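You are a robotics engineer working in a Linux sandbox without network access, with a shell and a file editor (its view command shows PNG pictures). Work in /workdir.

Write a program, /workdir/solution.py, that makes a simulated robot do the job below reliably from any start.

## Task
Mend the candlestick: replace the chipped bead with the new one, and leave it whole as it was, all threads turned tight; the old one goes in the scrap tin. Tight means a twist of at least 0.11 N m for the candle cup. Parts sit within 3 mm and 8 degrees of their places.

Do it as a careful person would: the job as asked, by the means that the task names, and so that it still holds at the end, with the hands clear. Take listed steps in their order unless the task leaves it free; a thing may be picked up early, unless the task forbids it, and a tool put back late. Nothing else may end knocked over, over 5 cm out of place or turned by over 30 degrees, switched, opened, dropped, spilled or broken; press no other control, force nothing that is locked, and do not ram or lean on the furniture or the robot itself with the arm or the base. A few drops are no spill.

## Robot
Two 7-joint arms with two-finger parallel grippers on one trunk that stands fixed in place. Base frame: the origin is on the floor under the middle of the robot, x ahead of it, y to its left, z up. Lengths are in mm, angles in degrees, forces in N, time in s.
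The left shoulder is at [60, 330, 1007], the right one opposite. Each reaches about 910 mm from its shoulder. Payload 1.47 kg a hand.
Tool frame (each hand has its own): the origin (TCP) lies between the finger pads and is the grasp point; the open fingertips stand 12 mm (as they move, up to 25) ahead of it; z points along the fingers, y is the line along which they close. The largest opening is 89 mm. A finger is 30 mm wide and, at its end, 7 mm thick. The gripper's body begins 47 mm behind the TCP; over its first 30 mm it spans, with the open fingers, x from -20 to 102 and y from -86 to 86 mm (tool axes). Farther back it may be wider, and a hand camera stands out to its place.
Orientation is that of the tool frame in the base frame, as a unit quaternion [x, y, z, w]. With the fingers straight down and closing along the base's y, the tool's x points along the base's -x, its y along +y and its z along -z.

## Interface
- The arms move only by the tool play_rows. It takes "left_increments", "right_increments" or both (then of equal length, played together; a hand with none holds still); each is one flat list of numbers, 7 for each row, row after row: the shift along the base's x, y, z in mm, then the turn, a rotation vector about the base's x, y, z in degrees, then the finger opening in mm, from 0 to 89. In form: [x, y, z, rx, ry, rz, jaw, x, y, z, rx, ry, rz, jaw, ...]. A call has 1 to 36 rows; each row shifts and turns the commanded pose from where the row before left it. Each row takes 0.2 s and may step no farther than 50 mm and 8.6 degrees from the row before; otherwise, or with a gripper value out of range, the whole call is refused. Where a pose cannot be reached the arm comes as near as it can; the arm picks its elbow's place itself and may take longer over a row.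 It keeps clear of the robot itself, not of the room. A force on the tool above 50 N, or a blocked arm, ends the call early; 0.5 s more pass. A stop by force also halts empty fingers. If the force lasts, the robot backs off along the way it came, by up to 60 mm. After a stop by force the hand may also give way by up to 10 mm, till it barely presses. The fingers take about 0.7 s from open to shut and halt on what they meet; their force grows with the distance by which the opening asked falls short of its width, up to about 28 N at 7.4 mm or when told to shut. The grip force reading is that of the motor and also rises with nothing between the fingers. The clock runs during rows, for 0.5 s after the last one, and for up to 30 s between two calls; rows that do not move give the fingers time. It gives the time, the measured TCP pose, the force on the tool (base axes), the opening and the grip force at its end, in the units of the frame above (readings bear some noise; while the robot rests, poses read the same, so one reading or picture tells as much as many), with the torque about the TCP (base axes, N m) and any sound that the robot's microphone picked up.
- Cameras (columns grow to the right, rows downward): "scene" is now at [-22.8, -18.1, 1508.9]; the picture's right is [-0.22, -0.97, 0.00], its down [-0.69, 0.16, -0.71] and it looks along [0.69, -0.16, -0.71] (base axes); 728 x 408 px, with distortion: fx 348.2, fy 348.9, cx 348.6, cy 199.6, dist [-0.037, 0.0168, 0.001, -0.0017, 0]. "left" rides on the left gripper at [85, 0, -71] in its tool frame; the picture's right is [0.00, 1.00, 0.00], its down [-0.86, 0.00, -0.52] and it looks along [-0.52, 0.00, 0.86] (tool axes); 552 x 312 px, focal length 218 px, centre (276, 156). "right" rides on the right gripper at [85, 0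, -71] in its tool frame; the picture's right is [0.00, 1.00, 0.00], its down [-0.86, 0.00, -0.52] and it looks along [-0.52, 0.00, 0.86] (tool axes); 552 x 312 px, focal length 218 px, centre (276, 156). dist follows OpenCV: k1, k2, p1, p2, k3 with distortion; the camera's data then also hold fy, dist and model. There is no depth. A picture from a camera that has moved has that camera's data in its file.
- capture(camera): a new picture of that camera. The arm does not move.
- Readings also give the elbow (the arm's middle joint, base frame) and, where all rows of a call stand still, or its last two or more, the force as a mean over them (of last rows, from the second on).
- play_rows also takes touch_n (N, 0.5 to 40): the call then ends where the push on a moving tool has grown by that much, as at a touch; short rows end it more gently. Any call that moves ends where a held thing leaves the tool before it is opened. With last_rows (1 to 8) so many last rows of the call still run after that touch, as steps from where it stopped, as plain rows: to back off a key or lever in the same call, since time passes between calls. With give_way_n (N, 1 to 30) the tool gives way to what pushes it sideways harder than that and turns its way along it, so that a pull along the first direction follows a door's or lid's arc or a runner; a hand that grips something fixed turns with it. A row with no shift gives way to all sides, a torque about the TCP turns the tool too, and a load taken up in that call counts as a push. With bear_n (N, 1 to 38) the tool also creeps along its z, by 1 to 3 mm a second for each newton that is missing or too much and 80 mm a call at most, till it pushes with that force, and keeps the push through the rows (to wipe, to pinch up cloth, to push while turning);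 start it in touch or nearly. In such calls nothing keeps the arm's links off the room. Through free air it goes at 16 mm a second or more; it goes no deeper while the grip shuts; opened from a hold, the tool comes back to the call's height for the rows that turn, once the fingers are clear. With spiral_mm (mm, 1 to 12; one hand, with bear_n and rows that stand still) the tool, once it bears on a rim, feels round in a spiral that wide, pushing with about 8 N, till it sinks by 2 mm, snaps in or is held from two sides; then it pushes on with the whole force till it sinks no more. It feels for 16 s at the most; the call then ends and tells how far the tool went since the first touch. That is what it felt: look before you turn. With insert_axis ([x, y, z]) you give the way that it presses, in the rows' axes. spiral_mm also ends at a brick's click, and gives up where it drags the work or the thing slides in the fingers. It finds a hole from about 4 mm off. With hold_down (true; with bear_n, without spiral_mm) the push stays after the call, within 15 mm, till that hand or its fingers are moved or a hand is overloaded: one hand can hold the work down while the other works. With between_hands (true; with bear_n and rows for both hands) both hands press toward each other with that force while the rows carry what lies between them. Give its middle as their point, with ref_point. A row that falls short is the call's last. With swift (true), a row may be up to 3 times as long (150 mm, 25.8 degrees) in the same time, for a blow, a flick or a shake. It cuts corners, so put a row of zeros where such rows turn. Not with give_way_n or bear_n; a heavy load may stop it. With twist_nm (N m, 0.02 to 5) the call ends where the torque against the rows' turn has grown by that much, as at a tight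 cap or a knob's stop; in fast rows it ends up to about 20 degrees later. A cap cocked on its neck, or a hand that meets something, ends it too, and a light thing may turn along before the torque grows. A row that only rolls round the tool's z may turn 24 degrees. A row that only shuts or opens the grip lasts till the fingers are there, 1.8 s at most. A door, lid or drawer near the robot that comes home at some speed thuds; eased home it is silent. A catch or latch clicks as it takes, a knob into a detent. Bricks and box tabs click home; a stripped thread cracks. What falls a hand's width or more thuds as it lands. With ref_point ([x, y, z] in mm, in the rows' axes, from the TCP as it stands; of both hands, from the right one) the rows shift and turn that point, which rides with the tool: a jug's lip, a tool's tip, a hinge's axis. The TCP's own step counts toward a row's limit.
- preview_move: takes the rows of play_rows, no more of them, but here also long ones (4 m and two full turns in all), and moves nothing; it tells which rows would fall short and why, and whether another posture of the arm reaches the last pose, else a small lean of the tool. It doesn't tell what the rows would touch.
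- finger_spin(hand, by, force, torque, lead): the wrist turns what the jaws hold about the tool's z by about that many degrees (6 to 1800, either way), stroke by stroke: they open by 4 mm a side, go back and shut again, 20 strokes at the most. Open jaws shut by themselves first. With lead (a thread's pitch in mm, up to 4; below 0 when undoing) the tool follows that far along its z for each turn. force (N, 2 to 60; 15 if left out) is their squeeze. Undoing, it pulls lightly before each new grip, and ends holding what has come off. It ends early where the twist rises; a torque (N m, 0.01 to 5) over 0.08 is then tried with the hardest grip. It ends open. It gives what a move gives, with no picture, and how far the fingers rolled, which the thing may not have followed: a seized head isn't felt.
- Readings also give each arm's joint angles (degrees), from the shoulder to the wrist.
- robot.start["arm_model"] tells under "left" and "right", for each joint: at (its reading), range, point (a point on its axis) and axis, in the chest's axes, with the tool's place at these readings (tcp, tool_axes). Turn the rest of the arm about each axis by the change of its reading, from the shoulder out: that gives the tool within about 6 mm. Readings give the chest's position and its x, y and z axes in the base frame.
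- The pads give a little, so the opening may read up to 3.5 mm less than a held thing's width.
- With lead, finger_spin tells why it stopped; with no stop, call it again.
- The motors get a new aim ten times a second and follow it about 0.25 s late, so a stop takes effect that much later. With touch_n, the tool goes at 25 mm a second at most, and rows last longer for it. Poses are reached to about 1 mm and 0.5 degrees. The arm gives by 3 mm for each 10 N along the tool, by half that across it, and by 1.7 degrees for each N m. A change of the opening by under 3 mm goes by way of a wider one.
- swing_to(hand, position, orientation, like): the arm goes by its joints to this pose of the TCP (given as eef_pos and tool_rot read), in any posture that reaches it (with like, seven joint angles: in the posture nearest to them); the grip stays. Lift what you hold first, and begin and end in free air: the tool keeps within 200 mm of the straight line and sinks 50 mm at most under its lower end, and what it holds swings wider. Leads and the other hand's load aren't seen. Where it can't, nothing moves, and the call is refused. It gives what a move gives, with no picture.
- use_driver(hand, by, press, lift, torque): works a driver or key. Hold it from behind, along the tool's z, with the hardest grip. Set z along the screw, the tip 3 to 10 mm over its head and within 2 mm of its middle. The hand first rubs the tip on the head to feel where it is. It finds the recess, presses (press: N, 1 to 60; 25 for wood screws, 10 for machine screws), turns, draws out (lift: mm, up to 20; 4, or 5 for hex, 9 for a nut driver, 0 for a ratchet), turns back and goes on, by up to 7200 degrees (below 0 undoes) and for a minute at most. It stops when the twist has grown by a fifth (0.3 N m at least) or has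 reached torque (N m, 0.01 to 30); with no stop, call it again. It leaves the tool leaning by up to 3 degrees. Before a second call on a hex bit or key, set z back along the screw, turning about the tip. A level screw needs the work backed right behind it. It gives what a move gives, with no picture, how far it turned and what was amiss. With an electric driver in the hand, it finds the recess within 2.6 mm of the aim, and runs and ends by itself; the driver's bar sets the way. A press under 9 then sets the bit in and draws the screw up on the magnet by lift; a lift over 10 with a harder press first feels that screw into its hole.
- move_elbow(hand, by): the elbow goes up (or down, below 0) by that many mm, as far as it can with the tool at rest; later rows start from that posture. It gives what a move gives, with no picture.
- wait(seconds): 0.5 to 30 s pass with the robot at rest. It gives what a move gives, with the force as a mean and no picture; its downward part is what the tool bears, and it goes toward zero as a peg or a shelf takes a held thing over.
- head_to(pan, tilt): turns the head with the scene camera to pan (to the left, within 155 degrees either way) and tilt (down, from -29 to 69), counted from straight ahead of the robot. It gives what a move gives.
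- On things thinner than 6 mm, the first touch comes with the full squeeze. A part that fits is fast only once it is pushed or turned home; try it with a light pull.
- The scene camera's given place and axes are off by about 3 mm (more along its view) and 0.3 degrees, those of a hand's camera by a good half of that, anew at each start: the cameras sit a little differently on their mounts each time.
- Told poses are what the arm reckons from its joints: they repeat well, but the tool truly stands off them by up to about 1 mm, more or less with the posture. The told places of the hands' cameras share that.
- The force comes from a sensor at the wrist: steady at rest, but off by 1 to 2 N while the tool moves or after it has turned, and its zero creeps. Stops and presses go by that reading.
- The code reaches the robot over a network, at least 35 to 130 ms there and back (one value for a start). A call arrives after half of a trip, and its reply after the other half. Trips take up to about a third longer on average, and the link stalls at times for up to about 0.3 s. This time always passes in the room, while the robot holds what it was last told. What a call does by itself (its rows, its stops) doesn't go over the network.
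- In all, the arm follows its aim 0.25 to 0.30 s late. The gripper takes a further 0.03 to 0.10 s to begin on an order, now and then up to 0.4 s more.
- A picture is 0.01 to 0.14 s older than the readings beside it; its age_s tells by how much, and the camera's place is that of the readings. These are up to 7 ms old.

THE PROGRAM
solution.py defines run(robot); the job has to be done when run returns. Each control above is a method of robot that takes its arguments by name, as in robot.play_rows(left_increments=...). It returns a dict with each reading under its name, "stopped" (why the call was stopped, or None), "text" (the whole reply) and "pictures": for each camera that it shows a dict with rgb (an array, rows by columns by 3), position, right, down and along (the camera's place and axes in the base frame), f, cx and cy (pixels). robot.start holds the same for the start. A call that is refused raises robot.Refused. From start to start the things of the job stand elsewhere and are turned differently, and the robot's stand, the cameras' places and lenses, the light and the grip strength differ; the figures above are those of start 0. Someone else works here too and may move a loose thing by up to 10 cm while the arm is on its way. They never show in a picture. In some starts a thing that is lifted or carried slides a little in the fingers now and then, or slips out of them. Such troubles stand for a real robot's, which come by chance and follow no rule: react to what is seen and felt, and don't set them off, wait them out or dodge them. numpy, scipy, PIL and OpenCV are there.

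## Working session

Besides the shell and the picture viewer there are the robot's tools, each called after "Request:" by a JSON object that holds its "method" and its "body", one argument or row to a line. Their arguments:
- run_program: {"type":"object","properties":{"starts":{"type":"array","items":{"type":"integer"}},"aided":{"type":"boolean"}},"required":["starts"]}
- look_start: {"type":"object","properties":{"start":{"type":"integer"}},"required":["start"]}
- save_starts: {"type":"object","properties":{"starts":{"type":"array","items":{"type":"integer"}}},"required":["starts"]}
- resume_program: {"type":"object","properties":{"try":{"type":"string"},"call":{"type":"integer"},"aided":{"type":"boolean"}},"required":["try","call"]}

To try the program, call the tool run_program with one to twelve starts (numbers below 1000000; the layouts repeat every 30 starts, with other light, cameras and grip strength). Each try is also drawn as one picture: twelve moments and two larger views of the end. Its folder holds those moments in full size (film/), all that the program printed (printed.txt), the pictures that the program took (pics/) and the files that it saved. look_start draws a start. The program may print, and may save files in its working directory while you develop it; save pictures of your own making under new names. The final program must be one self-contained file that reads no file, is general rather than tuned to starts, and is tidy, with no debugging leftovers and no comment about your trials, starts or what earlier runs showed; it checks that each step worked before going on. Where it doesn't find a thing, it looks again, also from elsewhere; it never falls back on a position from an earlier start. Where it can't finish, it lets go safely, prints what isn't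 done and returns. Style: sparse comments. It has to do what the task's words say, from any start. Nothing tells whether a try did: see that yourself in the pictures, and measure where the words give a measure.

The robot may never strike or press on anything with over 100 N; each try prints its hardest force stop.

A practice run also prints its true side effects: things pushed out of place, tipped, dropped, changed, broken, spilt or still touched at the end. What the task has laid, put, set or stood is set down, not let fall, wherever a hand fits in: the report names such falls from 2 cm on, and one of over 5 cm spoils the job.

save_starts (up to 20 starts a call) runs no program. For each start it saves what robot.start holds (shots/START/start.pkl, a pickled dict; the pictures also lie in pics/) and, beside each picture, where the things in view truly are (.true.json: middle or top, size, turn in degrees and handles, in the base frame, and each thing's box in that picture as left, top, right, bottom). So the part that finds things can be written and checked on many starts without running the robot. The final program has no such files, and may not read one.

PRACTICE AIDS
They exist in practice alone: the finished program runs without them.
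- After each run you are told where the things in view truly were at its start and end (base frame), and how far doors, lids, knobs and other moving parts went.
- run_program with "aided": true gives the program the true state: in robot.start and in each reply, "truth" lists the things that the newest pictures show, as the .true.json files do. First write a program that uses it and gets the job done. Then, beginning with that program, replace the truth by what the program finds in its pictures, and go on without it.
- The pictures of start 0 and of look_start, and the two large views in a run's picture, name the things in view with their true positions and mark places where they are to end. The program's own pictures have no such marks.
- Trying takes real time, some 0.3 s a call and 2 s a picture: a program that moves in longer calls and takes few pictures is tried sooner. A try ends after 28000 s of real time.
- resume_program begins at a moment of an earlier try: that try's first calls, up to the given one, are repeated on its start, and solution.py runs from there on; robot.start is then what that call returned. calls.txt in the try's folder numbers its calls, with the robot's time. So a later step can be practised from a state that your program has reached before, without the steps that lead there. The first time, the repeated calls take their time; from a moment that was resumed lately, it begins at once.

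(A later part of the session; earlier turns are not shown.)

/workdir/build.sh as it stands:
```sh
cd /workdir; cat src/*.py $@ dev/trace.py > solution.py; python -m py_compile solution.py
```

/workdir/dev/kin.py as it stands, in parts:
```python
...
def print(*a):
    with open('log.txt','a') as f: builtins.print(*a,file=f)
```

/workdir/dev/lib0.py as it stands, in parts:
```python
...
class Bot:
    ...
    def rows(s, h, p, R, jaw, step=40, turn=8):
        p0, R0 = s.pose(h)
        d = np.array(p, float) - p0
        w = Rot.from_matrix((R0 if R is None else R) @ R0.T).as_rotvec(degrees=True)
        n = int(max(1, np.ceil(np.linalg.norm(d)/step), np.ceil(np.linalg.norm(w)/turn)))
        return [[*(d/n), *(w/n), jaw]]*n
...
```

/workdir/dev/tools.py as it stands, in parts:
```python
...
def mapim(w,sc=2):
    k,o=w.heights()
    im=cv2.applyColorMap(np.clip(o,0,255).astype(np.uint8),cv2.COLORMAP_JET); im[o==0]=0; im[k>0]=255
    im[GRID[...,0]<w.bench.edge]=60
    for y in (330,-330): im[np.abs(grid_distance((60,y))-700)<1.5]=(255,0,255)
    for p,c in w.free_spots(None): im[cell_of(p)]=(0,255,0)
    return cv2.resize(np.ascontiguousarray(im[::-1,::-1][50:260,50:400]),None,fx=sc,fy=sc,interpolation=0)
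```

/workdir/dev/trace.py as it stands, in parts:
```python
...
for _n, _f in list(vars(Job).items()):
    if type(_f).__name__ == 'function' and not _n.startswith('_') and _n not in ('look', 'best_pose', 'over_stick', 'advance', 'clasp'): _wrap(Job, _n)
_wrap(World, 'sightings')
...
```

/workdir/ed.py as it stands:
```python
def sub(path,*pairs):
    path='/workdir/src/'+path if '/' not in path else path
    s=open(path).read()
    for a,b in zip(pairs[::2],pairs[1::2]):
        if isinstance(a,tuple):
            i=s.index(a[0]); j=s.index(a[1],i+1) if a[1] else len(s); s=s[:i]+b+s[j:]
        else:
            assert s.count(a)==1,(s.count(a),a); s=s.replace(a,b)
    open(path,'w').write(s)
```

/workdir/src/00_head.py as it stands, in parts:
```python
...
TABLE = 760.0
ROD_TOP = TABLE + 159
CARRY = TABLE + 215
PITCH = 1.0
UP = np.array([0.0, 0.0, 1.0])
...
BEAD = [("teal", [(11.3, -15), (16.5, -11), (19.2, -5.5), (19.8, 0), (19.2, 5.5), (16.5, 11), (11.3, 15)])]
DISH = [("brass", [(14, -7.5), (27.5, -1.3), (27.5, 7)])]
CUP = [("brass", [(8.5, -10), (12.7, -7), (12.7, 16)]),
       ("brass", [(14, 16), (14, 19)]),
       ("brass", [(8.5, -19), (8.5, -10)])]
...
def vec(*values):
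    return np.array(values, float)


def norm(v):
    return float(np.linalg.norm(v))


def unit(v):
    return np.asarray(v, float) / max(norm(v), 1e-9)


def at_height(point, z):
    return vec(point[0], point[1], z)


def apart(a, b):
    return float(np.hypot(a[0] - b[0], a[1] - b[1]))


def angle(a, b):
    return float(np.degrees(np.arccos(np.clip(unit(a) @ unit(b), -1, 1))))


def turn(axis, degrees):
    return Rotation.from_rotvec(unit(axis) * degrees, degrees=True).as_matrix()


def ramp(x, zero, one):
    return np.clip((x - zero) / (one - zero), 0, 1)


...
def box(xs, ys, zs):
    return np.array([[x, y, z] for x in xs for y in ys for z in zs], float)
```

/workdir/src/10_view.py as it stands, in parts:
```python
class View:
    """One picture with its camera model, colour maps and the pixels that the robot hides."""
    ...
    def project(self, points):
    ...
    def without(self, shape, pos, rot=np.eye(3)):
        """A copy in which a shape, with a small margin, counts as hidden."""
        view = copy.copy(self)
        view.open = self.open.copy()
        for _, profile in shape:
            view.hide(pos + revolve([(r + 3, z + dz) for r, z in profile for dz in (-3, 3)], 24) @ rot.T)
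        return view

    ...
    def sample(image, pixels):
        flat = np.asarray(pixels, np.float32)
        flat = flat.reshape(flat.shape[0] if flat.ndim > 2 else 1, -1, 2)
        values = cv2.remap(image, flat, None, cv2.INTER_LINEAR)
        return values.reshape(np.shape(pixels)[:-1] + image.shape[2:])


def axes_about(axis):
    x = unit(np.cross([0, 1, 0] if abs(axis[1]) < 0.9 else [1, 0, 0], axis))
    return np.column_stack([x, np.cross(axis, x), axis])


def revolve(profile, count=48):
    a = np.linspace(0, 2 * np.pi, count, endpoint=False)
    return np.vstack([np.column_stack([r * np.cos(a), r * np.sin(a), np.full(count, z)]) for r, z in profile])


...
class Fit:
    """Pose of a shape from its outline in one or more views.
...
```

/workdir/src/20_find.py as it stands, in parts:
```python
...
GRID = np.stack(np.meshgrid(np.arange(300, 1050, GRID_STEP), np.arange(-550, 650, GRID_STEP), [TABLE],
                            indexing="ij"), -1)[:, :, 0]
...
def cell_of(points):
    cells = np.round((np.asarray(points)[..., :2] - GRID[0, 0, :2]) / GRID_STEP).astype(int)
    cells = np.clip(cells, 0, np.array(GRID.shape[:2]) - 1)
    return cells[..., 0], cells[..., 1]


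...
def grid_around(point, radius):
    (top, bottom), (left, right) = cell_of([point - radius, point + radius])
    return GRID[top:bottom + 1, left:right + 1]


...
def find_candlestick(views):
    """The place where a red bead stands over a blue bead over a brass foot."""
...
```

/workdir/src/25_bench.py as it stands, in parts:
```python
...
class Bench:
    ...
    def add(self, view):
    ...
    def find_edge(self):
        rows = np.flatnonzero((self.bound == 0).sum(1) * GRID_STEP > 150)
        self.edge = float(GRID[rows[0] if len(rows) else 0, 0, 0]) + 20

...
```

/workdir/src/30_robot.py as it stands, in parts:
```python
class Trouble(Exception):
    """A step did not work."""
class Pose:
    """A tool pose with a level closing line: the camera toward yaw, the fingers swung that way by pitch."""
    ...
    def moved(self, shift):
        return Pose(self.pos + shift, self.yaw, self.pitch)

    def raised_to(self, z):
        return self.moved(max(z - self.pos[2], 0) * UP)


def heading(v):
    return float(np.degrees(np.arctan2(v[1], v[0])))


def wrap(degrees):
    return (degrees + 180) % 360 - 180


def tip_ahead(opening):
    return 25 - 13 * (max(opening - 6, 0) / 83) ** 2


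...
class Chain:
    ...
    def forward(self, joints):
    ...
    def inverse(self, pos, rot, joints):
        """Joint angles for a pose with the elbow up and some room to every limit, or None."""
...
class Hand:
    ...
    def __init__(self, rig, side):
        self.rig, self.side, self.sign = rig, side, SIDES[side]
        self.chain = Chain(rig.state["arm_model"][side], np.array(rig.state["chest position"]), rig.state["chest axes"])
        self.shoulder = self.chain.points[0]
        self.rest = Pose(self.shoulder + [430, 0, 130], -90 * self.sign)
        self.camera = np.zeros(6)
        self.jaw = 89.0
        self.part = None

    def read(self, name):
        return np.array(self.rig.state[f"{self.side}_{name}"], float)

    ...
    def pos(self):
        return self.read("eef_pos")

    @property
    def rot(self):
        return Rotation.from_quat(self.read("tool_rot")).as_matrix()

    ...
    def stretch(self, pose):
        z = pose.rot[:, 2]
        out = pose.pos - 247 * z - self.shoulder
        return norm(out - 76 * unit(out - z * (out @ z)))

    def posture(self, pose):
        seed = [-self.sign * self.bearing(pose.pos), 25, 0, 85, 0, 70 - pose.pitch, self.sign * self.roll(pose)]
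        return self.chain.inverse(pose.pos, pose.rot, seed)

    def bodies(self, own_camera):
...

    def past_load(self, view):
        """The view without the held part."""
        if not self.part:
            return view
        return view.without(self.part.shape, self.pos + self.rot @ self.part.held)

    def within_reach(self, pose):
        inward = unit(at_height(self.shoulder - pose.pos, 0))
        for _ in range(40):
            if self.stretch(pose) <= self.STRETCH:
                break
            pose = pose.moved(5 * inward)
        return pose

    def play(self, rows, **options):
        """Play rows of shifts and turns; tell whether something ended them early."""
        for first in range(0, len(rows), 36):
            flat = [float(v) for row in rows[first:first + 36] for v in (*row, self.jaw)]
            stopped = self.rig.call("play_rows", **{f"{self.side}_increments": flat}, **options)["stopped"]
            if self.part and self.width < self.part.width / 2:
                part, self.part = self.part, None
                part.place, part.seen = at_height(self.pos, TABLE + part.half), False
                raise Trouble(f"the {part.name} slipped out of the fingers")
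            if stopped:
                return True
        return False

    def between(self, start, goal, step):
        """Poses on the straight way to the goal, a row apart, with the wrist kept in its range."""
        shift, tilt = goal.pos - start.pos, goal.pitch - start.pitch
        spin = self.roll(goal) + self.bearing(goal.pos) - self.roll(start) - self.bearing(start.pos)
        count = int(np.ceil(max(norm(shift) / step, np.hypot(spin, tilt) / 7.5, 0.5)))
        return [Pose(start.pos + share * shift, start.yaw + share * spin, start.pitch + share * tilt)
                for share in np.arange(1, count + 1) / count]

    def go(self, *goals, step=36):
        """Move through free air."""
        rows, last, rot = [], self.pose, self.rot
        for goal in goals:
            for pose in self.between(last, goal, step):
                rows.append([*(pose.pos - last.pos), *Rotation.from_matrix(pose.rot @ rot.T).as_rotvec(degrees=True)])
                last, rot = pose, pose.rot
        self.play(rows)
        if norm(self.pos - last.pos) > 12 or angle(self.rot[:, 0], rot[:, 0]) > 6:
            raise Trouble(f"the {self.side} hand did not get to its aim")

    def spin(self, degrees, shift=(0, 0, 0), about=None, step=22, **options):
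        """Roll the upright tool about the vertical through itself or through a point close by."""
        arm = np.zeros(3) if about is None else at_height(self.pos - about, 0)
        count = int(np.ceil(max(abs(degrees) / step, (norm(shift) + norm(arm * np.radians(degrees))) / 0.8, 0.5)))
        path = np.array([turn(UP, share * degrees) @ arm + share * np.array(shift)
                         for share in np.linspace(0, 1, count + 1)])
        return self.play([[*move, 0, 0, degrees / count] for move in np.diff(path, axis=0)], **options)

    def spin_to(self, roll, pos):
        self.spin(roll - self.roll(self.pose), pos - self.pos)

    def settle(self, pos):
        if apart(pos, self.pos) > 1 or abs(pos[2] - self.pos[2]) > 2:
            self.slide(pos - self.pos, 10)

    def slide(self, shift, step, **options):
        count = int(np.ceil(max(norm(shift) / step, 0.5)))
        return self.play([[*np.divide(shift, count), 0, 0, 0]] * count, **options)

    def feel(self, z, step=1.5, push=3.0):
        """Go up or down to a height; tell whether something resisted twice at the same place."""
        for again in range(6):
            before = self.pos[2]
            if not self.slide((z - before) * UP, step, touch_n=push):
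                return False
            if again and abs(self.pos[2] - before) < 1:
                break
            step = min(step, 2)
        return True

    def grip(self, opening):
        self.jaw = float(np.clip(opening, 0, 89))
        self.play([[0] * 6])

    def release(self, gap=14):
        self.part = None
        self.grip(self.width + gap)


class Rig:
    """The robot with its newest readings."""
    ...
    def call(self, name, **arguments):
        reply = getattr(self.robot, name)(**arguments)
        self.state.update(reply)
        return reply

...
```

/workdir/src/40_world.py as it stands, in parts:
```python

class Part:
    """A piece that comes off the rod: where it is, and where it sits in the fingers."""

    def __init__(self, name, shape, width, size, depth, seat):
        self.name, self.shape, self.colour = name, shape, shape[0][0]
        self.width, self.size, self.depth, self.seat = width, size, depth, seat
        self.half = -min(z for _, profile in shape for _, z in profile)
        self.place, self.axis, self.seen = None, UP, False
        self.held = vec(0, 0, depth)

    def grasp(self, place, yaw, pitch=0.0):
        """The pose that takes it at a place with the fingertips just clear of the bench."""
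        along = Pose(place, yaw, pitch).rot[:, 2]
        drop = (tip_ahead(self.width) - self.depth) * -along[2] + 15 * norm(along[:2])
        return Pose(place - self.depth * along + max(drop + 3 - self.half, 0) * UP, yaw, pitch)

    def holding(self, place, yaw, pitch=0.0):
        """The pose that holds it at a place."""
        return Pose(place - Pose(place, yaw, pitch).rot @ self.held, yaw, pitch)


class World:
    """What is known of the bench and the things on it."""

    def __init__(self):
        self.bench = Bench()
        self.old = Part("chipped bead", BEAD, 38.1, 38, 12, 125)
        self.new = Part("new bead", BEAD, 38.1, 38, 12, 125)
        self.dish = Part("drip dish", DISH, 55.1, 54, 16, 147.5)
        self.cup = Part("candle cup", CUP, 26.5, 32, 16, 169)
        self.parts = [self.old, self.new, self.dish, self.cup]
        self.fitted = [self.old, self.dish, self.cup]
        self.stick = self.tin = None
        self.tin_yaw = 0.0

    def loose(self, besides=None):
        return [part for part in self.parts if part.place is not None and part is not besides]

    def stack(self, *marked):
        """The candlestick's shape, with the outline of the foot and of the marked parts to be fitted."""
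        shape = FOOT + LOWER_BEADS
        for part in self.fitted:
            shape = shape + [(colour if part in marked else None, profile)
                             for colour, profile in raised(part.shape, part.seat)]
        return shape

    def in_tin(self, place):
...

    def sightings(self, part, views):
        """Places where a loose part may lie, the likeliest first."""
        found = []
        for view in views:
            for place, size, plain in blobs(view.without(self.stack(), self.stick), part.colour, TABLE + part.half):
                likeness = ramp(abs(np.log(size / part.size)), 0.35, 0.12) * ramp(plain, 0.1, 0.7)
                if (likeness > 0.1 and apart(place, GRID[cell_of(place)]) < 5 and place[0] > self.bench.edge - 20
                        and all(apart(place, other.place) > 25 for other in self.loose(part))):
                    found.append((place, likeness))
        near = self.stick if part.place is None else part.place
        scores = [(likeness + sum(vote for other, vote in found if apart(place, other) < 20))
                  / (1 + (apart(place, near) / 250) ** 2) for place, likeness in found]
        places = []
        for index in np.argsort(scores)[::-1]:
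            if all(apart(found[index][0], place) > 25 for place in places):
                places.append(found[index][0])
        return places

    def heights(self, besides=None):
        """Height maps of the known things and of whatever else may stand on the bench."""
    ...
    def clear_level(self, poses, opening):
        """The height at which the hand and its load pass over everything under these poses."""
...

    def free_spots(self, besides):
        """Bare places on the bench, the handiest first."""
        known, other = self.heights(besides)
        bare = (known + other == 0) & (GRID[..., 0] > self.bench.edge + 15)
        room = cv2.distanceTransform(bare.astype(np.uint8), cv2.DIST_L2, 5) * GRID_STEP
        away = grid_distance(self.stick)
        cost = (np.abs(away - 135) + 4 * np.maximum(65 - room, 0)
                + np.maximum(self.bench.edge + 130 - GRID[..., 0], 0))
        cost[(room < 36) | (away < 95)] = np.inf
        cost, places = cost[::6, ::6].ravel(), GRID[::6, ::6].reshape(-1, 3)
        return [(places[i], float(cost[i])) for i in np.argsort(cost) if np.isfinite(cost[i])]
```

```bash
cd /workdir && python - <<'E'
from ed import sub
sub('30_robot.py',
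'''        self.camera = np.zeros(6)
''','''        self.camera = np.zeros(6)
        self.middle = np.zeros(3)
''',
'''        return self.read("eef_pos")
''','''        """The point midway between the fingers."""
        return self.read("eef_pos") + self.rot @ self.middle
''',
('    def past_load','    def within_reach'),'''    def find_middle(self, views):
        """Measure how far off the wrist's axis the dark fingers close, from views with different backgrounds."""
        dark = ramp(np.max([view.val for view in views], 0), 0.75, 0.45)
        across = self.width / 2 + np.arange(-20, 24, 0.2)
        for points in (box([15], across, range(-8, 8)), box([15], -across, range(-8, 8))):
            weights = View.sample(dark, views[-1].project(self.read("eef_pos") + points @ self.rot.T))
            yield np.average(points[:, 1], weights=weights + 1e-6)

    def past_load(self, view):
        """The view without the held part."""
        if not self.part:
            return view
        return view.without(self.part.shape, self.pos + self.rot @ self.part.held,
                            axes_about(self.rot @ self.part.held_axis))

''',
'''                part, self.part = self.part, None
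                part.place, part.seen = at_height(self.pos, TABLE + part.half), False
                raise Trouble(f"the {part.name} slipped out of the fingers")
''','''                raise Trouble(f"the {self.lose().name} slipped out of the fingers")
''',
'''                rows.append([*(pose.pos - last.pos), *Rotation.from_matrix(pose.rot @ rot.T).as_rotvec(degrees=True)])
''','''                rows.append([*(pose.pos - last.pos - (pose.rot - rot) @ self.middle),
                             *Rotation.from_matrix(pose.rot @ rot.T).as_rotvec(degrees=True)])
''',
'''        """Roll the upright tool about the vertical through itself or through a point close by."""
        arm = np.zeros(3) if about is None else at_height(self.pos - about, 0)
''','''        """Roll the upright tool about the vertical through its fingers or through a point close by."""
        arm = at_height(self.read("eef_pos") - (self.pos if about is None else about), 0)
''',
'def feel(self, z, step=1.5, push=3.0):','def feel(self, z, step=1.5, push=3.0, **options):',
'step, touch_n=push):','step, touch_n=push, **options):',
'''    def release(self, gap=14):''','''    def lose(self):
        part, self.part = self.part, None
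        part.place, part.seen = at_height(self.pos, TABLE + part.half), False
        return part

    def release(self, gap=14):''',
'''        return self.chain.inverse(pose.pos, pose.rot, seed)
''','''        joints = self.chain.inverse(pose.pos, pose.rot, seed)
        return joints if joints is not None and self.chain.forward(joints)[2][5, 2] > TABLE + 65 else None
''')
sub('30_robot.py',('        for points in (box([15], across','    def past_load'),'''        centres = []
        for points in (box([15], across, range(-8, 8)), box([15], -across, range(-8, 8))):
            weights = View.sample(dark, views[-1].project(self.read("eef_pos") + points @ self.rot.T))
            centres.append(np.average(points[:, 1], weights=weights + 1e-6))
        self.middle = vec(0, np.clip(np.mean(centres), -2, 2), 0)

''')
sub('40_world.py',('class Part:','class World:'),'''class Part:
    """A piece that comes off the rod: where it is, and how it sits in the fingers."""

    def __init__(self, name, shape, width, size, depth, seat, holes=None):
        self.name, self.shape, self.colour = name, shape, shape[0][0]
        self.width, self.size, self.depth, self.seat, self.holes = width, size, depth, seat, holes
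        self.half = self.standing(UP)
        self.place, self.axis, self.seen = None, UP, True
        self.held, self.held_axis = vec(0, 0, depth), -UP

    def standing(self, axis):
        """The height of its middle over its lowest point."""
        return max(r * norm(axis[:2]) - z * axis[2] for _, profile in self.shape for r, z in profile)

    @property
    def pitch(self):
        """The pitch at which the hand holds it upright."""
        return wrap(heading([-self.held_axis[2], self.held_axis[0]]) - 60) + 60

    def grasp(self, place, yaw, pitch=0.0, axis=UP):
        """The pose that takes it at a place with the fingertips clear of what it rests on."""
        along = Pose(place, yaw, pitch).rot[:, 2]
        tips = (tip_ahead(self.width) - self.depth) * -along[2] + 15 * norm(along[:2])
        in_tray = 3 < place[2] - self.standing(axis) - TABLE < 9 and self.standing(axis) > 12
        rise = max(tips + (8 if in_tray else 2.5) - self.standing(axis), 0)
        return Pose(place - self.depth * along + rise * UP, yaw, pitch)

    def holding(self, place, yaw, pitch=0.0):
        """The pose that holds it at a place."""
        return Pose(place - Pose(place, yaw, pitch).rot @ self.held, yaw, pitch)

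    def hole_shows(self, views, fit):
        """How plainly the dark hole is seen where a fit with its axis upright puts it."""
        hole = fit.pos + fit.axis * self.holes[int(fit.axis[2] < 0)]
        shows = []
        for view in views:
            inner, outer = (view.sample(view.val, view.project(hole + revolve([(r, 0) for r in radii], 12)))
                            for radii in ((0, 1.5, 3), (7, 9)))
            shows.append(ramp(inner.min() / max(np.median(outer), 0.01), 0.7, 0.4))
        return float(np.mean(shows))

    def lying(self, views, place):
        """The best of all ways in which it may lie near a place, as (score, fit)."""
        half_turns = 1 if self.shape is BEAD else 2
        axes = [UP, -UP][:half_turns] + [turn(UP, yaw)[:, 0] for yaw in range(0, 180 * half_turns, 30)]
        rated = []
        for axis in axes[:2] if self.shape is DISH else axes:
            fit = Fit(views, self.shape, place, axis, (20, 20, 20), (20, 20), reach=10)
            bonus = 0.0
            if self.holes and abs(fit.axis[2]) > 0.7:
                bonus = 0.5 * self.hole_shows(views, fit) - 0.3
            rated.append((fit.score + bonus, fit))
        return max(rated, key=lambda pair: pair[0])


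''',
('        self.old = Part','        self.parts'),'''        self.old = Part("chipped bead", BEAD, width=39, size=38, depth=12, seat=125, holes=(14, -14))
        self.new = Part("new bead", BEAD, width=39, size=38, depth=12, seat=125, holes=(14, -14))
        self.dish = Part("drip dish", DISH, width=55, size=52, depth=16, seat=147.5, holes=(2.5, -7.5))
        self.cup = Part("candle cup", CUP, width=26.5, size=32, depth=16, seat=169)
''',
'''        self.tin_yaw = 0.0
''','''        self.lean, self.tin_yaw = UP, 0.0

    def on_rod(self, z):
        return self.stick + (z - TABLE) * self.lean
''',
'''                likeness = ramp(abs(np.log(size / part.size)), 0.35, 0.12) * ramp(plain, 0.1, 0.7)
''','''                likeness = ramp(abs(np.log(size / part.size)), 0.45, 0.12) * ramp(plain, -0.1, 0.7)
''',
'''                    found.append((place, likeness))
''','''                    was_bare = self.bench.bound[cell_of(place)] == 0
                    found.append((place, likeness * (3 if was_bare else 1)))
''',
'''        cost[(room < 36) | (away < 95)] = np.inf
        cost, places = cost[::6, ::6].ravel(), GRID[::6, ::6].reshape(-1, 3)
''','''        cost[(room < part.width / 2 + 10) | (away < 90)] = np.inf
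        cost, places = cost[::5, ::5].ravel(), GRID[::5, ::5].reshape(-1, 3)
''','''    def free_spots(self, besides):
        """Bare places on the bench, the handiest first."""
        known, other = self.heights(besides)
''','''    def free_spots(self, part):
        """Bare places on the bench with room for a part, the handiest first."""
        known, other = self.heights(part)
''')
E
cat > src/50_job.py <<'E'


class Job:
    """The steps of the repair."""

    SWING = 150
    YAWS = range(0, 360, 15)

    def __init__(self, robot):
        self.rig, self.world = Rig(robot), World()
        self.hands = list(self.rig.hands.values())
        self.main = None
        self.views = [self.rig.view(camera, picture) for camera, picture in robot.start["pictures"].items()]
        for view in self.views:
            self.world.bench.add(view)
        self.measured = self.scrapped = self.tight = self.crooked = self.done = False

    # Moving about

    def travel(self, hand, goal):
        """Go up, across over whatever is in the way, and down to the goal."""
        for other in self.hands:
            if other is not hand and norm(other.pos - other.rest.pos) > 30 and goal is not hand.rest:
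                self.travel(other, other.rest)
        start, level = hand.pose, CARRY
        if apart(start.pos, goal.pos) > 30:
            level = self.world.clear_level(hand.between(start, goal, 20), max(hand.width, hand.jaw))
        way = [hand.within_reach(pose.raised_to(level)) for pose in (start, goal) if pose.pos[2] < level - 3]
        hand.go(*way, goal)

    def hover(self, hand, pose):
        self.travel(hand, hand.within_reach(pose.raised_to(CARRY)))
        return self.look(hand)

    def best_pose(self, hand, poses, risk):
        """The least awkward of some poses, as (cost, pose)."""
        rated = [(risk(pose) + 1.5 * abs(pose.pitch) + 0.05 * abs(hand.roll(pose)), pose) for pose in poses
                 if abs(hand.roll(pose)) < 166 and hand.stretch(pose.moved(50 * UP)) < hand.STRETCH]
        rated.sort(key=lambda pair: pair[0])
        return next((pair for pair in rated if hand.posture(pair[1]) is not None), (np.inf, None))

    def rod_pose(self, pitch):
        """The main hand's pose for work at the rod with that pitch, or None."""
        place, bearing = self.world.on_rod(ROD_TOP), self.main.bearing(self.world.stick)
        poses = [Pose(place, bearing + yaw, pitch) for yaw in self.YAWS]
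        return self.best_pose(self.main, poses, lambda pose: 0)[1]

    # Finding things

    def look(self, hand=None):
        view = self.rig.look(hand.side if hand else "scene")
        self.world.bench.add(view)
        return hand.past_load(view) if hand else view

    def head_views(self):
        """Scene views, first as the head stands and then with it turned this way and that."""
        yield self.look()
        pan, tilt = self.rig.robot.start["head pan, tilt"]
        for aim in ((0, 40), (25, 45), (-25, 45), (pan, tilt)):
            self.rig.call("head_to", pan=aim[0], tilt=aim[1])
            yield self.look()

    def find_stick(self, views):
        for view in self.head_views():
            place = find_candlestick(views + [view])
            if place is not None:
                self.world.stick = place
                return view
        raise Trouble("the candlestick is not in sight")

    def find_tin(self, views, near, radius):
        place, yaw, score = find_tin(views, grid_around(near, radius))
        if score > 0.4:
            self.world.tin, self.world.tin_yaw = place, yaw
        return score > 0.4

    def survey(self):
        world = self.world
        for hand in self.hands:
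            self.rig.call("swing_to", hand=hand.side, position=hand.rest.pos.tolist(),
                          orientation=Rotation.from_matrix(hand.rest.rot).as_quat().tolist(),
                          like=hand.posture(hand.rest).tolist())
        self.views.append(self.find_stick([]))
        world.bench.find_edge()
        if not (self.find_tin(self.views, world.stick, 450)
                or any(self.find_tin([view], world.stick, 600) for view in self.head_views())):
            raise Trouble("the scrap tin is not in sight")
        self.main = min(self.hands, key=lambda hand: apart(hand.shoulder, world.stick))

    def reach_stick(self, roll):
        """Bring the main hand over the candlestick, following it if it has been moved."""
        hand, world = self.main, self.world
        for _ in range(4):
            view = self.hover(hand, Pose(world.stick, hand.bearing(world.stick) + roll))
            fit = Fit([view], world.stack(), world.stick, world.lean)
            if fit.score < 0.45:
                self.find_stick([view])
                continue
            moved, world.stick = apart(world.stick, fit.pos), fit.pos
            if moved < 10:
                return view
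        raise Trouble("the candlestick could not be made out")

    def circle_stick(self):
        """Views of the candlestick from three sides."""
        hand = self.main
        hand.jaw = 55.0
        views = [self.reach_stick(120)]
        for roll in (0, -120):
            hand.spin_to(roll, self.world.on_rod(CARRY))
            views.append(self.look(hand))
        return views

    def measure(self):
        """Find the rod's axis and the seat of the main hand's camera and fingers."""
        hand, world = self.main, self.world
        views = self.circle_stick()
        fit = Fit(views, world.stack(world.dish, world.cup), world.stick, tilt=(0.4, 0.4), calibrate=True)
        if fit.score < 0.45:
            raise Trouble("the candlestick could not be measured")
        world.stick, world.lean, hand.camera = fit.pos, fit.axis, views[0].mount
        hand.find_middle(views)
        world.new.place = next(iter(world.sightings(world.new, self.views + views)), None)
        world.new.seen = world.new.place is not None
        self.measured = True

    def seek(self, part):
        """Look for a part that is not where it was left: on the rod first, then ever farther around."""
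        world = self.world
        views = self.circle_stick()
        if part.seat > max([other.seat for other in world.fitted], default=0):
            fit = Fit(views, part.shape, world.on_rod(TABLE + part.seat), shift=(1, 1, 4), tilt=(2, 2))
            if fit.score > 0.35 and apart(fit.pos, world.stick) < 5:
                world.fitted.append(part)
                part.place, part.axis, part.seen = None, UP, True
                return
        tried = []
        for views in self.wider_views(views):
            places = [place for place in world.sightings(part, views) if all(apart(place, old) > 25 for old in tried)]
            for place in places[:1]:
                tried.append(place)
                if self.examine(part, place):
                    return
        raise Trouble(f"the {part.name} is not in sight")

    def wider_views(self, views):
        yield views + [self.look()]
        for hand in self.hands:
            self.travel(hand, hand.rest)
        views = views + [self.look(hand) for hand in self.hands]
        for view in self.head_views():
            yield views + [view]

    def examine(self, part, place):
        """Look at a place from two sides; tell whether the part lies there, and note how."""
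        views, yaws, last = [], self.YAWS, part.place
        part.place, part.axis = place, UP
        for _ in range(2):
            hand, pose = self.choose_grasp(part, yaws, 60)
            if pose is None:
                break
            hand.jaw = 70.0
            self.travel(hand, pose)
            views.append(self.look(hand).without(self.world.stack()[1:], self.world.stick))
            yaws = [yaw for yaw in yaws if abs(wrap(yaw - pose.yaw)) > 50]
        score, fit = part.lying(views, place) if views else (0, None)
        part.seen = score > 0.4
        part.place, part.axis = (fit.pos, fit.axis) if part.seen else (last, UP)
        if angle(part.axis, UP) < 8:
            part.axis = UP
        return part.seen

    def respot(self, part, views):
        """Fit a loose part in the newest views; tell whether it still lies where it was thought to."""
        views = [view.without(self.world.stack()[1:], self.world.stick) for view in views]
        resting = TABLE + part.standing(part.axis)
        fit = Fit(views[-1:], part.shape, part.place, part.axis, (20, 20, 3))
        if fit.score > 0.35 and apart(fit.pos, part.place) < 12:
            fit = Fit(views, part.shape, part.place, part.axis, (20, 20, 4 if len(views) > 1 else 0))
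            if fit.pos[2] < resting + 2.5:
                fit = Fit(views, part.shape, at_height(fit.pos, resting), part.axis, reach=5)
            part.place = fit.pos
            return True
        for place in self.world.sightings(part, views[-1:]):
            fit = Fit(views[-1:], part.shape, place)
            if fit.score > 0.7:
                part.place = fit.pos
                return False
        part.seen = False
        raise Trouble(f"the {part.name} is not where it was")

    # Handling loose parts

    def choose_grasp(self, part, yaws=YAWS, above=0):
        """The hand and pose that take a loose part best; one that lies is taken so that it can be stood up."""
        pitches = (-24, -12, 0, 12, 24) + (() if part is self.world.dish else (36, 45))
        tilt = angle(part.axis, UP)
        if 35 < tilt < 145:
            yaws = [heading(part.axis) + end + off for end in (0, 180) for off in (0, -15, 15)]
        crowding = self.world.risk(part.width + 16, part)

        def risk(pose):
            if tilt < 35:
                return crowding(pose)
            off = abs(wrap(pose.yaw - heading(part.axis))) * (tilt < 145)
            return crowding(pose) + 8 * pose.pitch + 2 * (min(off, 180 - off) if part.shape is BEAD else off)

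        poses = [part.grasp(part.place, yaw, pitch, part.axis).moved(above * UP)
                 for yaw in yaws for pitch in pitches + (-32,) * (tilt > 35)]
        options = [(*self.best_pose(hand, poses, risk), hand) for hand in self.hands]
        _, pose, hand = min(options, key=lambda option: option[0] + 80 * (option[2] is not self.main))
        return hand, pose

    def close_in(self, hand, part, pose):
        """Come down around a part in stages; tell whether it stayed put all the while."""
        def goal():
            return part.grasp(part.place, pose.yaw, pose.pitch, part.axis)

        hand.jaw = part.width + 16
        views = [self.hover(hand, pose)]
        if not self.respot(part, views):
            return False
        hand.go(goal().moved(45 * UP))
        views.append(self.look(hand))
        if not self.respot(part, views):
            return False
        if hand.slide(goal().pos - hand.pos, 5, touch_n=4) and hand.feel(goal().pos[2]):
            if hand.pos[2] > goal().pos[2] + 6:
                raise Trouble(f"something is in the way at the {part.name}")
            hand.slide(2 * UP, 2)
        views.append(self.look(hand))
        if not self.respot(part, views):
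            return False
        hand.settle(at_height(goal().pos, hand.pos[2]))
        return True

    def clasp(self, hand, part, place):
        hand.grip(0)
        if abs(hand.width - part.width) > 4:
            hand.grip(max(hand.width, part.width) + 14)
            part.seen = part in self.world.fitted
            raise Trouble(f"the fingers did not close on the {part.name}")
        part.held = (place - hand.pos) @ hand.rot * (1, 0, 1)
        part.held_axis = unit(part.axis @ hand.rot * (1, 0, 1))
        if part.shape is BEAD and not -70 < part.pitch < 110:
            part.held_axis = -part.held_axis

    def pick(self, part):
        for _ in range(4):
            hand, pose = self.choose_grasp(part)
            if pose is None:
                part.seen = False
                raise Trouble(f"the {part.name} is out of reach")
            if self.close_in(hand, part, pose):
                self.clasp(hand, part, part.place)
                hand.part, part.place = part, None
                return hand
        raise Trouble(f"the {part.name} could not be picked up")

    def choose_spot(self, hand, part, pitch, then, lean):
        """A bare place for the part, as (cost, pose), where the next hand reaches it with no more than that lean."""
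        risk = self.world.risk(part.width + 16)
        options = [(np.inf, None)]
        for spot, cost in self.world.free_spots(part):
            place = spot + part.half * UP
            if then.stretch(part.grasp(place, then.bearing(place), lean).moved(50 * UP)) > then.STRETCH - 8:
                continue
            awkward, pose = self.best_pose(hand, [part.grasp(place, yaw, pitch) for yaw in self.YAWS], risk)
            if pose is not None:
                options.append((cost + awkward, pose))
            if len(options) > 30:
                break
        return min(options, key=lambda option: option[0])

    def set_down(self, hand, pose, floor, above):
        """Lower the held part onto a floor, by feel for the last stretch, and let go."""
        part = hand.part
        axis = pose.rot @ part.held_axis
        z = floor + part.standing(axis) - (pose.rot @ part.held)[2]
        hand.go(Pose(at_height(pose.pos, z + above), pose.yaw, pose.pitch))
        if not (hand.feel(z + 5, 4) or hand.feel(z - 10)) or hand.pos[2] > z + 16:
            raise Trouble(f"the {part.name} did not come to rest")
        part.place = at_height(hand.pos + hand.rot @ part.held, TABLE + part.half)
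        part.axis, part.seen = UP, angle(axis, UP) < 10 and angle(part.axis, UP) < 10
        hand.release()

    def park(self, hand, then=None):
        part, then = hand.part, then or self.main
        pitch = float(np.clip(part.pitch, -24, 60))
        for tilt, lean in ((0, 0 if part is self.world.cup else 24), (8, 12), (-10, 24)):
            pose = self.choose_spot(hand, part, pitch + tilt, then, lean)[1]
            if pose is not None:
                self.hover(hand, pose)
                return self.set_down(hand, pose, TABLE, 22)
        raise Trouble(f"there is no room to put down the {part.name}")

    def take(self, part):
        """Pick up a part; tell whether the main hand now holds it fit for the rod, or has only shifted it."""
        hand = self.pick(part)
        squarely = angle(part.axis, UP) < 1 and (abs(part.pitch) < 2 or part is not self.world.cup)
        if hand is self.main and squarely and self.rod_pose(part.pitch):
            return True
        self.park(hand)
        return False

    def scrap(self):
        world, part = self.world, self.world.old
        hand = self.main if self.main.part else self.pick(part)
        for _ in range(4):
            tin = world.tin
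            poses = [part.holding(tin + (4 + part.half) * UP, world.tin_yaw + yaw, pitch)
                     for yaw in self.YAWS for pitch in (0, 12, 24, 36)]
            pose = self.best_pose(hand, poses, world.risk(part.width + 14))[1]
            if pose is None:
                raise Trouble("the scrap tin is out of reach")
            view = self.hover(hand, pose)
            if not (self.find_tin([view], tin, 130) or self.find_tin([view, self.look()], tin, 260)):
                raise Trouble("the scrap tin is not in sight")
            if apart(tin, world.tin) < 15:
                break
        self.set_down(hand, pose.moved(world.tin - tin), TABLE + 4, 38)
        view = self.hover(hand, pose)
        self.find_tin([view], world.tin, 130)
        inside = [place for place in world.sightings(part, [view]) if world.in_tin(place)]
        self.scrapped = part.seen = bool(inside)
        if not inside:
            raise Trouble("the chipped bead is not in the scrap tin")

    # Work at the rod

    def threaded(self):
        """Tell by a light pull whether the held cup is on the thread."""
        return self.main.feel(self.main.pos[2] + 7, 1)

    def surround(self, part, roll, pitch=0.0):
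        """Lower the open fingers around a part on the rod."""
        hand = self.main
        hand.jaw = part.width + 24
        self.reach_stick(roll)
        goal = part.grasp(self.world.on_rod(TABLE + part.seat), hand.pose.yaw, pitch)
        if pitch:
            hand.go(goal.raised_to(CARRY))
        if hand.slide(goal.pos - hand.pos, 5, touch_n=5) and hand.feel(goal.pos[2]):
            raise Trouble(f"something is in the way at the {part.name}")
        hand.settle(goal.pos)

    def grip_cup(self, roll):
        hand, cup = self.main, self.world.cup
        place = self.world.on_rod(TABLE + cup.seat + 3)
        hand.spin_to(roll, place + cup.depth * UP)
        self.clasp(hand, cup, place)

    def unscrew(self):
        hand = self.main
        self.surround(self.world.cup, -self.SWING)
        self.tight = self.crooked = False
        for _ in range(12):
            self.grip_cup(-self.SWING)
            hand.spin(2 * self.SWING, PITCH * self.SWING / 180 * UP)
            if not self.threaded():
                return
            hand.release(10)
        raise Trouble("the candle cup does not come off")

    def lift_off(self):
        """Draw the held part up off the rod, or leave it there if it sticks."""
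        hand = self.main
        if hand.feel(ROD_TOP + hand.part.half + 28, 4, 7, give_way_n=1):
            part = hand.lose()
            hand.release()
            raise Trouble(f"the {part.name} sticks on the rod")

    def take_off(self):
        hand, world = self.main, self.world
        part, pitch = world.fitted[-1], 0
        if part is world.cup:
            self.unscrew()
        else:
            if part is world.dish and self.choose_spot(hand, part, 0, hand, 0)[0] > 250:
                pitch = 20
            self.surround(part, 0, pitch)
            self.clasp(hand, part, world.on_rod(TABLE + part.seat))
        hand.part = world.fitted.pop()
        self.lift_off()
        if part is not world.old:
            self.park(hand)

    def find_rod(self, part, roll):
        """Dab the held part on the rod's tip, here and there, until the tip sinks into its hole."""
        hand = self.main
        self.reach_stick(roll)
        pose = part.holding(self.world.on_rod(ROD_TOP + part.half), hand.pose.yaw, part.pitch)
        across = 1.5 * Pose(pose.pos, pose.yaw).rot[:, :2]
        offsets = sorted(((x + y / 2, 0.87 * y) for x in range(-3, 4) for y in (-1, 0, 1)),
                         key=lambda offset: np.hypot(offset[0], 1.4 * offset[1]))
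        places = [pose.pos + across @ offset for offset in offsets[:15]]
        rim, touches = pose.pos[2], []
        while places and len(touches) < 20:
            place = places.pop(0)
            hand.go(hand.pose.raised_to(rim + 2.5), Pose(at_height(place, rim + 2.5), pose.yaw, pose.pitch), step=8)
            hand.slide(-10 * UP, 1.2, touch_n=4)
            touches.append((hand.pos[2], place))
            rim = max(rim, hand.pos[2])
            if hand.pos[2] < rim - 2:
                return
            deepest = min(range(len(touches)), key=lambda index: touches[index][0])
            if touches[deepest][0] < rim - 2:
                places.insert(0, touches[deepest][1])
                touches[deepest] = (rim, places[0])
        raise Trouble(f"the {part.name} does not go onto the rod")

    def slip_on(self, part):
        hand = self.main
        self.find_rod(part, hand.roll(self.rod_pose(part.pitch)))
        seat = TABLE + part.seat - (hand.rot @ part.held)[2]
        if not (hand.feel(seat + 3, 4, 8, give_way_n=1) or hand.feel(seat - 6, 1.5, 6)) or hand.pos[2] > seat + 8:
            raise Trouble(f"the {part.name} does not slide down the rod")
        hand.release()
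        self.world.fitted.append(part)

    def start_cup(self):
        hand, world = self.main, self.world
        self.find_rod(world.cup, self.SWING)
        hand.spin(-2 * self.SWING, about=world.on_rod(ROD_TOP), step=15, bear_n=5, twist_nm=0.15)
        if not self.threaded():
            raise Trouble("the candle cup did not catch the thread")
        hand.release(10)
        world.fitted.append(world.cup)

    def tighten(self):
        """Run the cup down and twist it tight, pressing a little so that the foot stays put."""
        hand = self.main
        self.surround(self.world.cup, self.SWING)
        for _ in range(12):
            self.grip_cup(self.SWING)
            seated = hand.spin(-2 * self.SWING, step=15, bear_n=7, twist_nm=0.1)
            hand.release(10)
            if seated:
                self.grip_cup(40)
                self.tight = hand.spin(-80, step=3, bear_n=9, twist_nm=0.19)
                hand.release(10)
                if self.tight:
                    return
        raise Trouble("the candle cup does not come tight")

    def inspect(self):
        world = self.world
        views = self.circle_stick()
        Fit(views, world.cup.shape, world.on_rod(TABLE + world.cup.seat), shift=(1, 1, 4), tilt=(2, 2))
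        self.travel(self.main, self.main.rest)
        self.look()
        self.done = True

    def advance(self):
        """Do the next step that is still to do."""
        world = self.world
        missing = [part for part in world.parts if not part.seen]
        if self.main is None:
            self.survey()
        elif not self.measured:
            self.measure()
        elif missing:
            self.seek(missing[0])
        elif world.old in world.fitted or self.crooked:
            self.take_off()
        elif not self.scrapped:
            self.scrap()
        elif len(world.fitted) < 3:
            part = (world.new, world.dish, world.cup)[len(world.fitted)]
            if self.take(part):
                self.start_cup() if part is world.cup else self.slip_on(part)
        elif not self.tight:
            self.tighten()
        else:
            self.inspect()

    def empty_hands(self):
        """After a setback, put down what is held so that the step can begin afresh."""
        for hand in self.hands:
            if hand.part:
                if apart(hand.pos, self.world.stick) < 25 and hand.pos[2] < ROD_TOP + hand.part.half + 25:
                    self.lift_off()
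                self.park(hand)
            elif hand.jaw == 0:
                hand.release()


def run(robot):
    job = Job(robot)
    for _ in range(5):
        try:
            job.empty_hands()
            for _ in range(30):
                job.advance()
                if job.done:
                    return
        except (Trouble, robot.Refused) as trouble:
            print("Setback:", trouble)
    print("Not done")
E
sed -i "s/'over_stick', /'hover', 'rod_pose', 'head_views', 'wider_views', /" dev/trace.py; sed -i 's/w.free_spots(None)/w.free_spots(w.dish)/' dev/tools.py; sh build.sh; python -c "
import pickle; d=pickle.load(open('/workdir/shots/0/start.pkl','rb')); print(list(d), d['arm_model']['left']['range'])"
```

```text
['stopped', 'text', 'time', 'left_eef_pos', 'left_tool_rot', 'left_wrist_force', 'left_ft_torque', 'left_grip_width', 'left_grasp_force', 'left_joint angles', 'left_elbow', 'right_eef_pos', 'right_tool_rot', 'right_wrist_force', 'right_ft_torque', 'right_grip_width', 'right_grasp_force', 'right_joint angles', 'right_elbow', 'chest position', 'chest axes', 'head pan, tilt', 'pictures', 'arm_model'] [[-175.0, 175.0], [-116.0, 118.0], [-175.0, 175.0], [-3.0, 181.0], [-175.0, 175.0], [-95.0, 178.0], [-175.0, 175.0]]
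```

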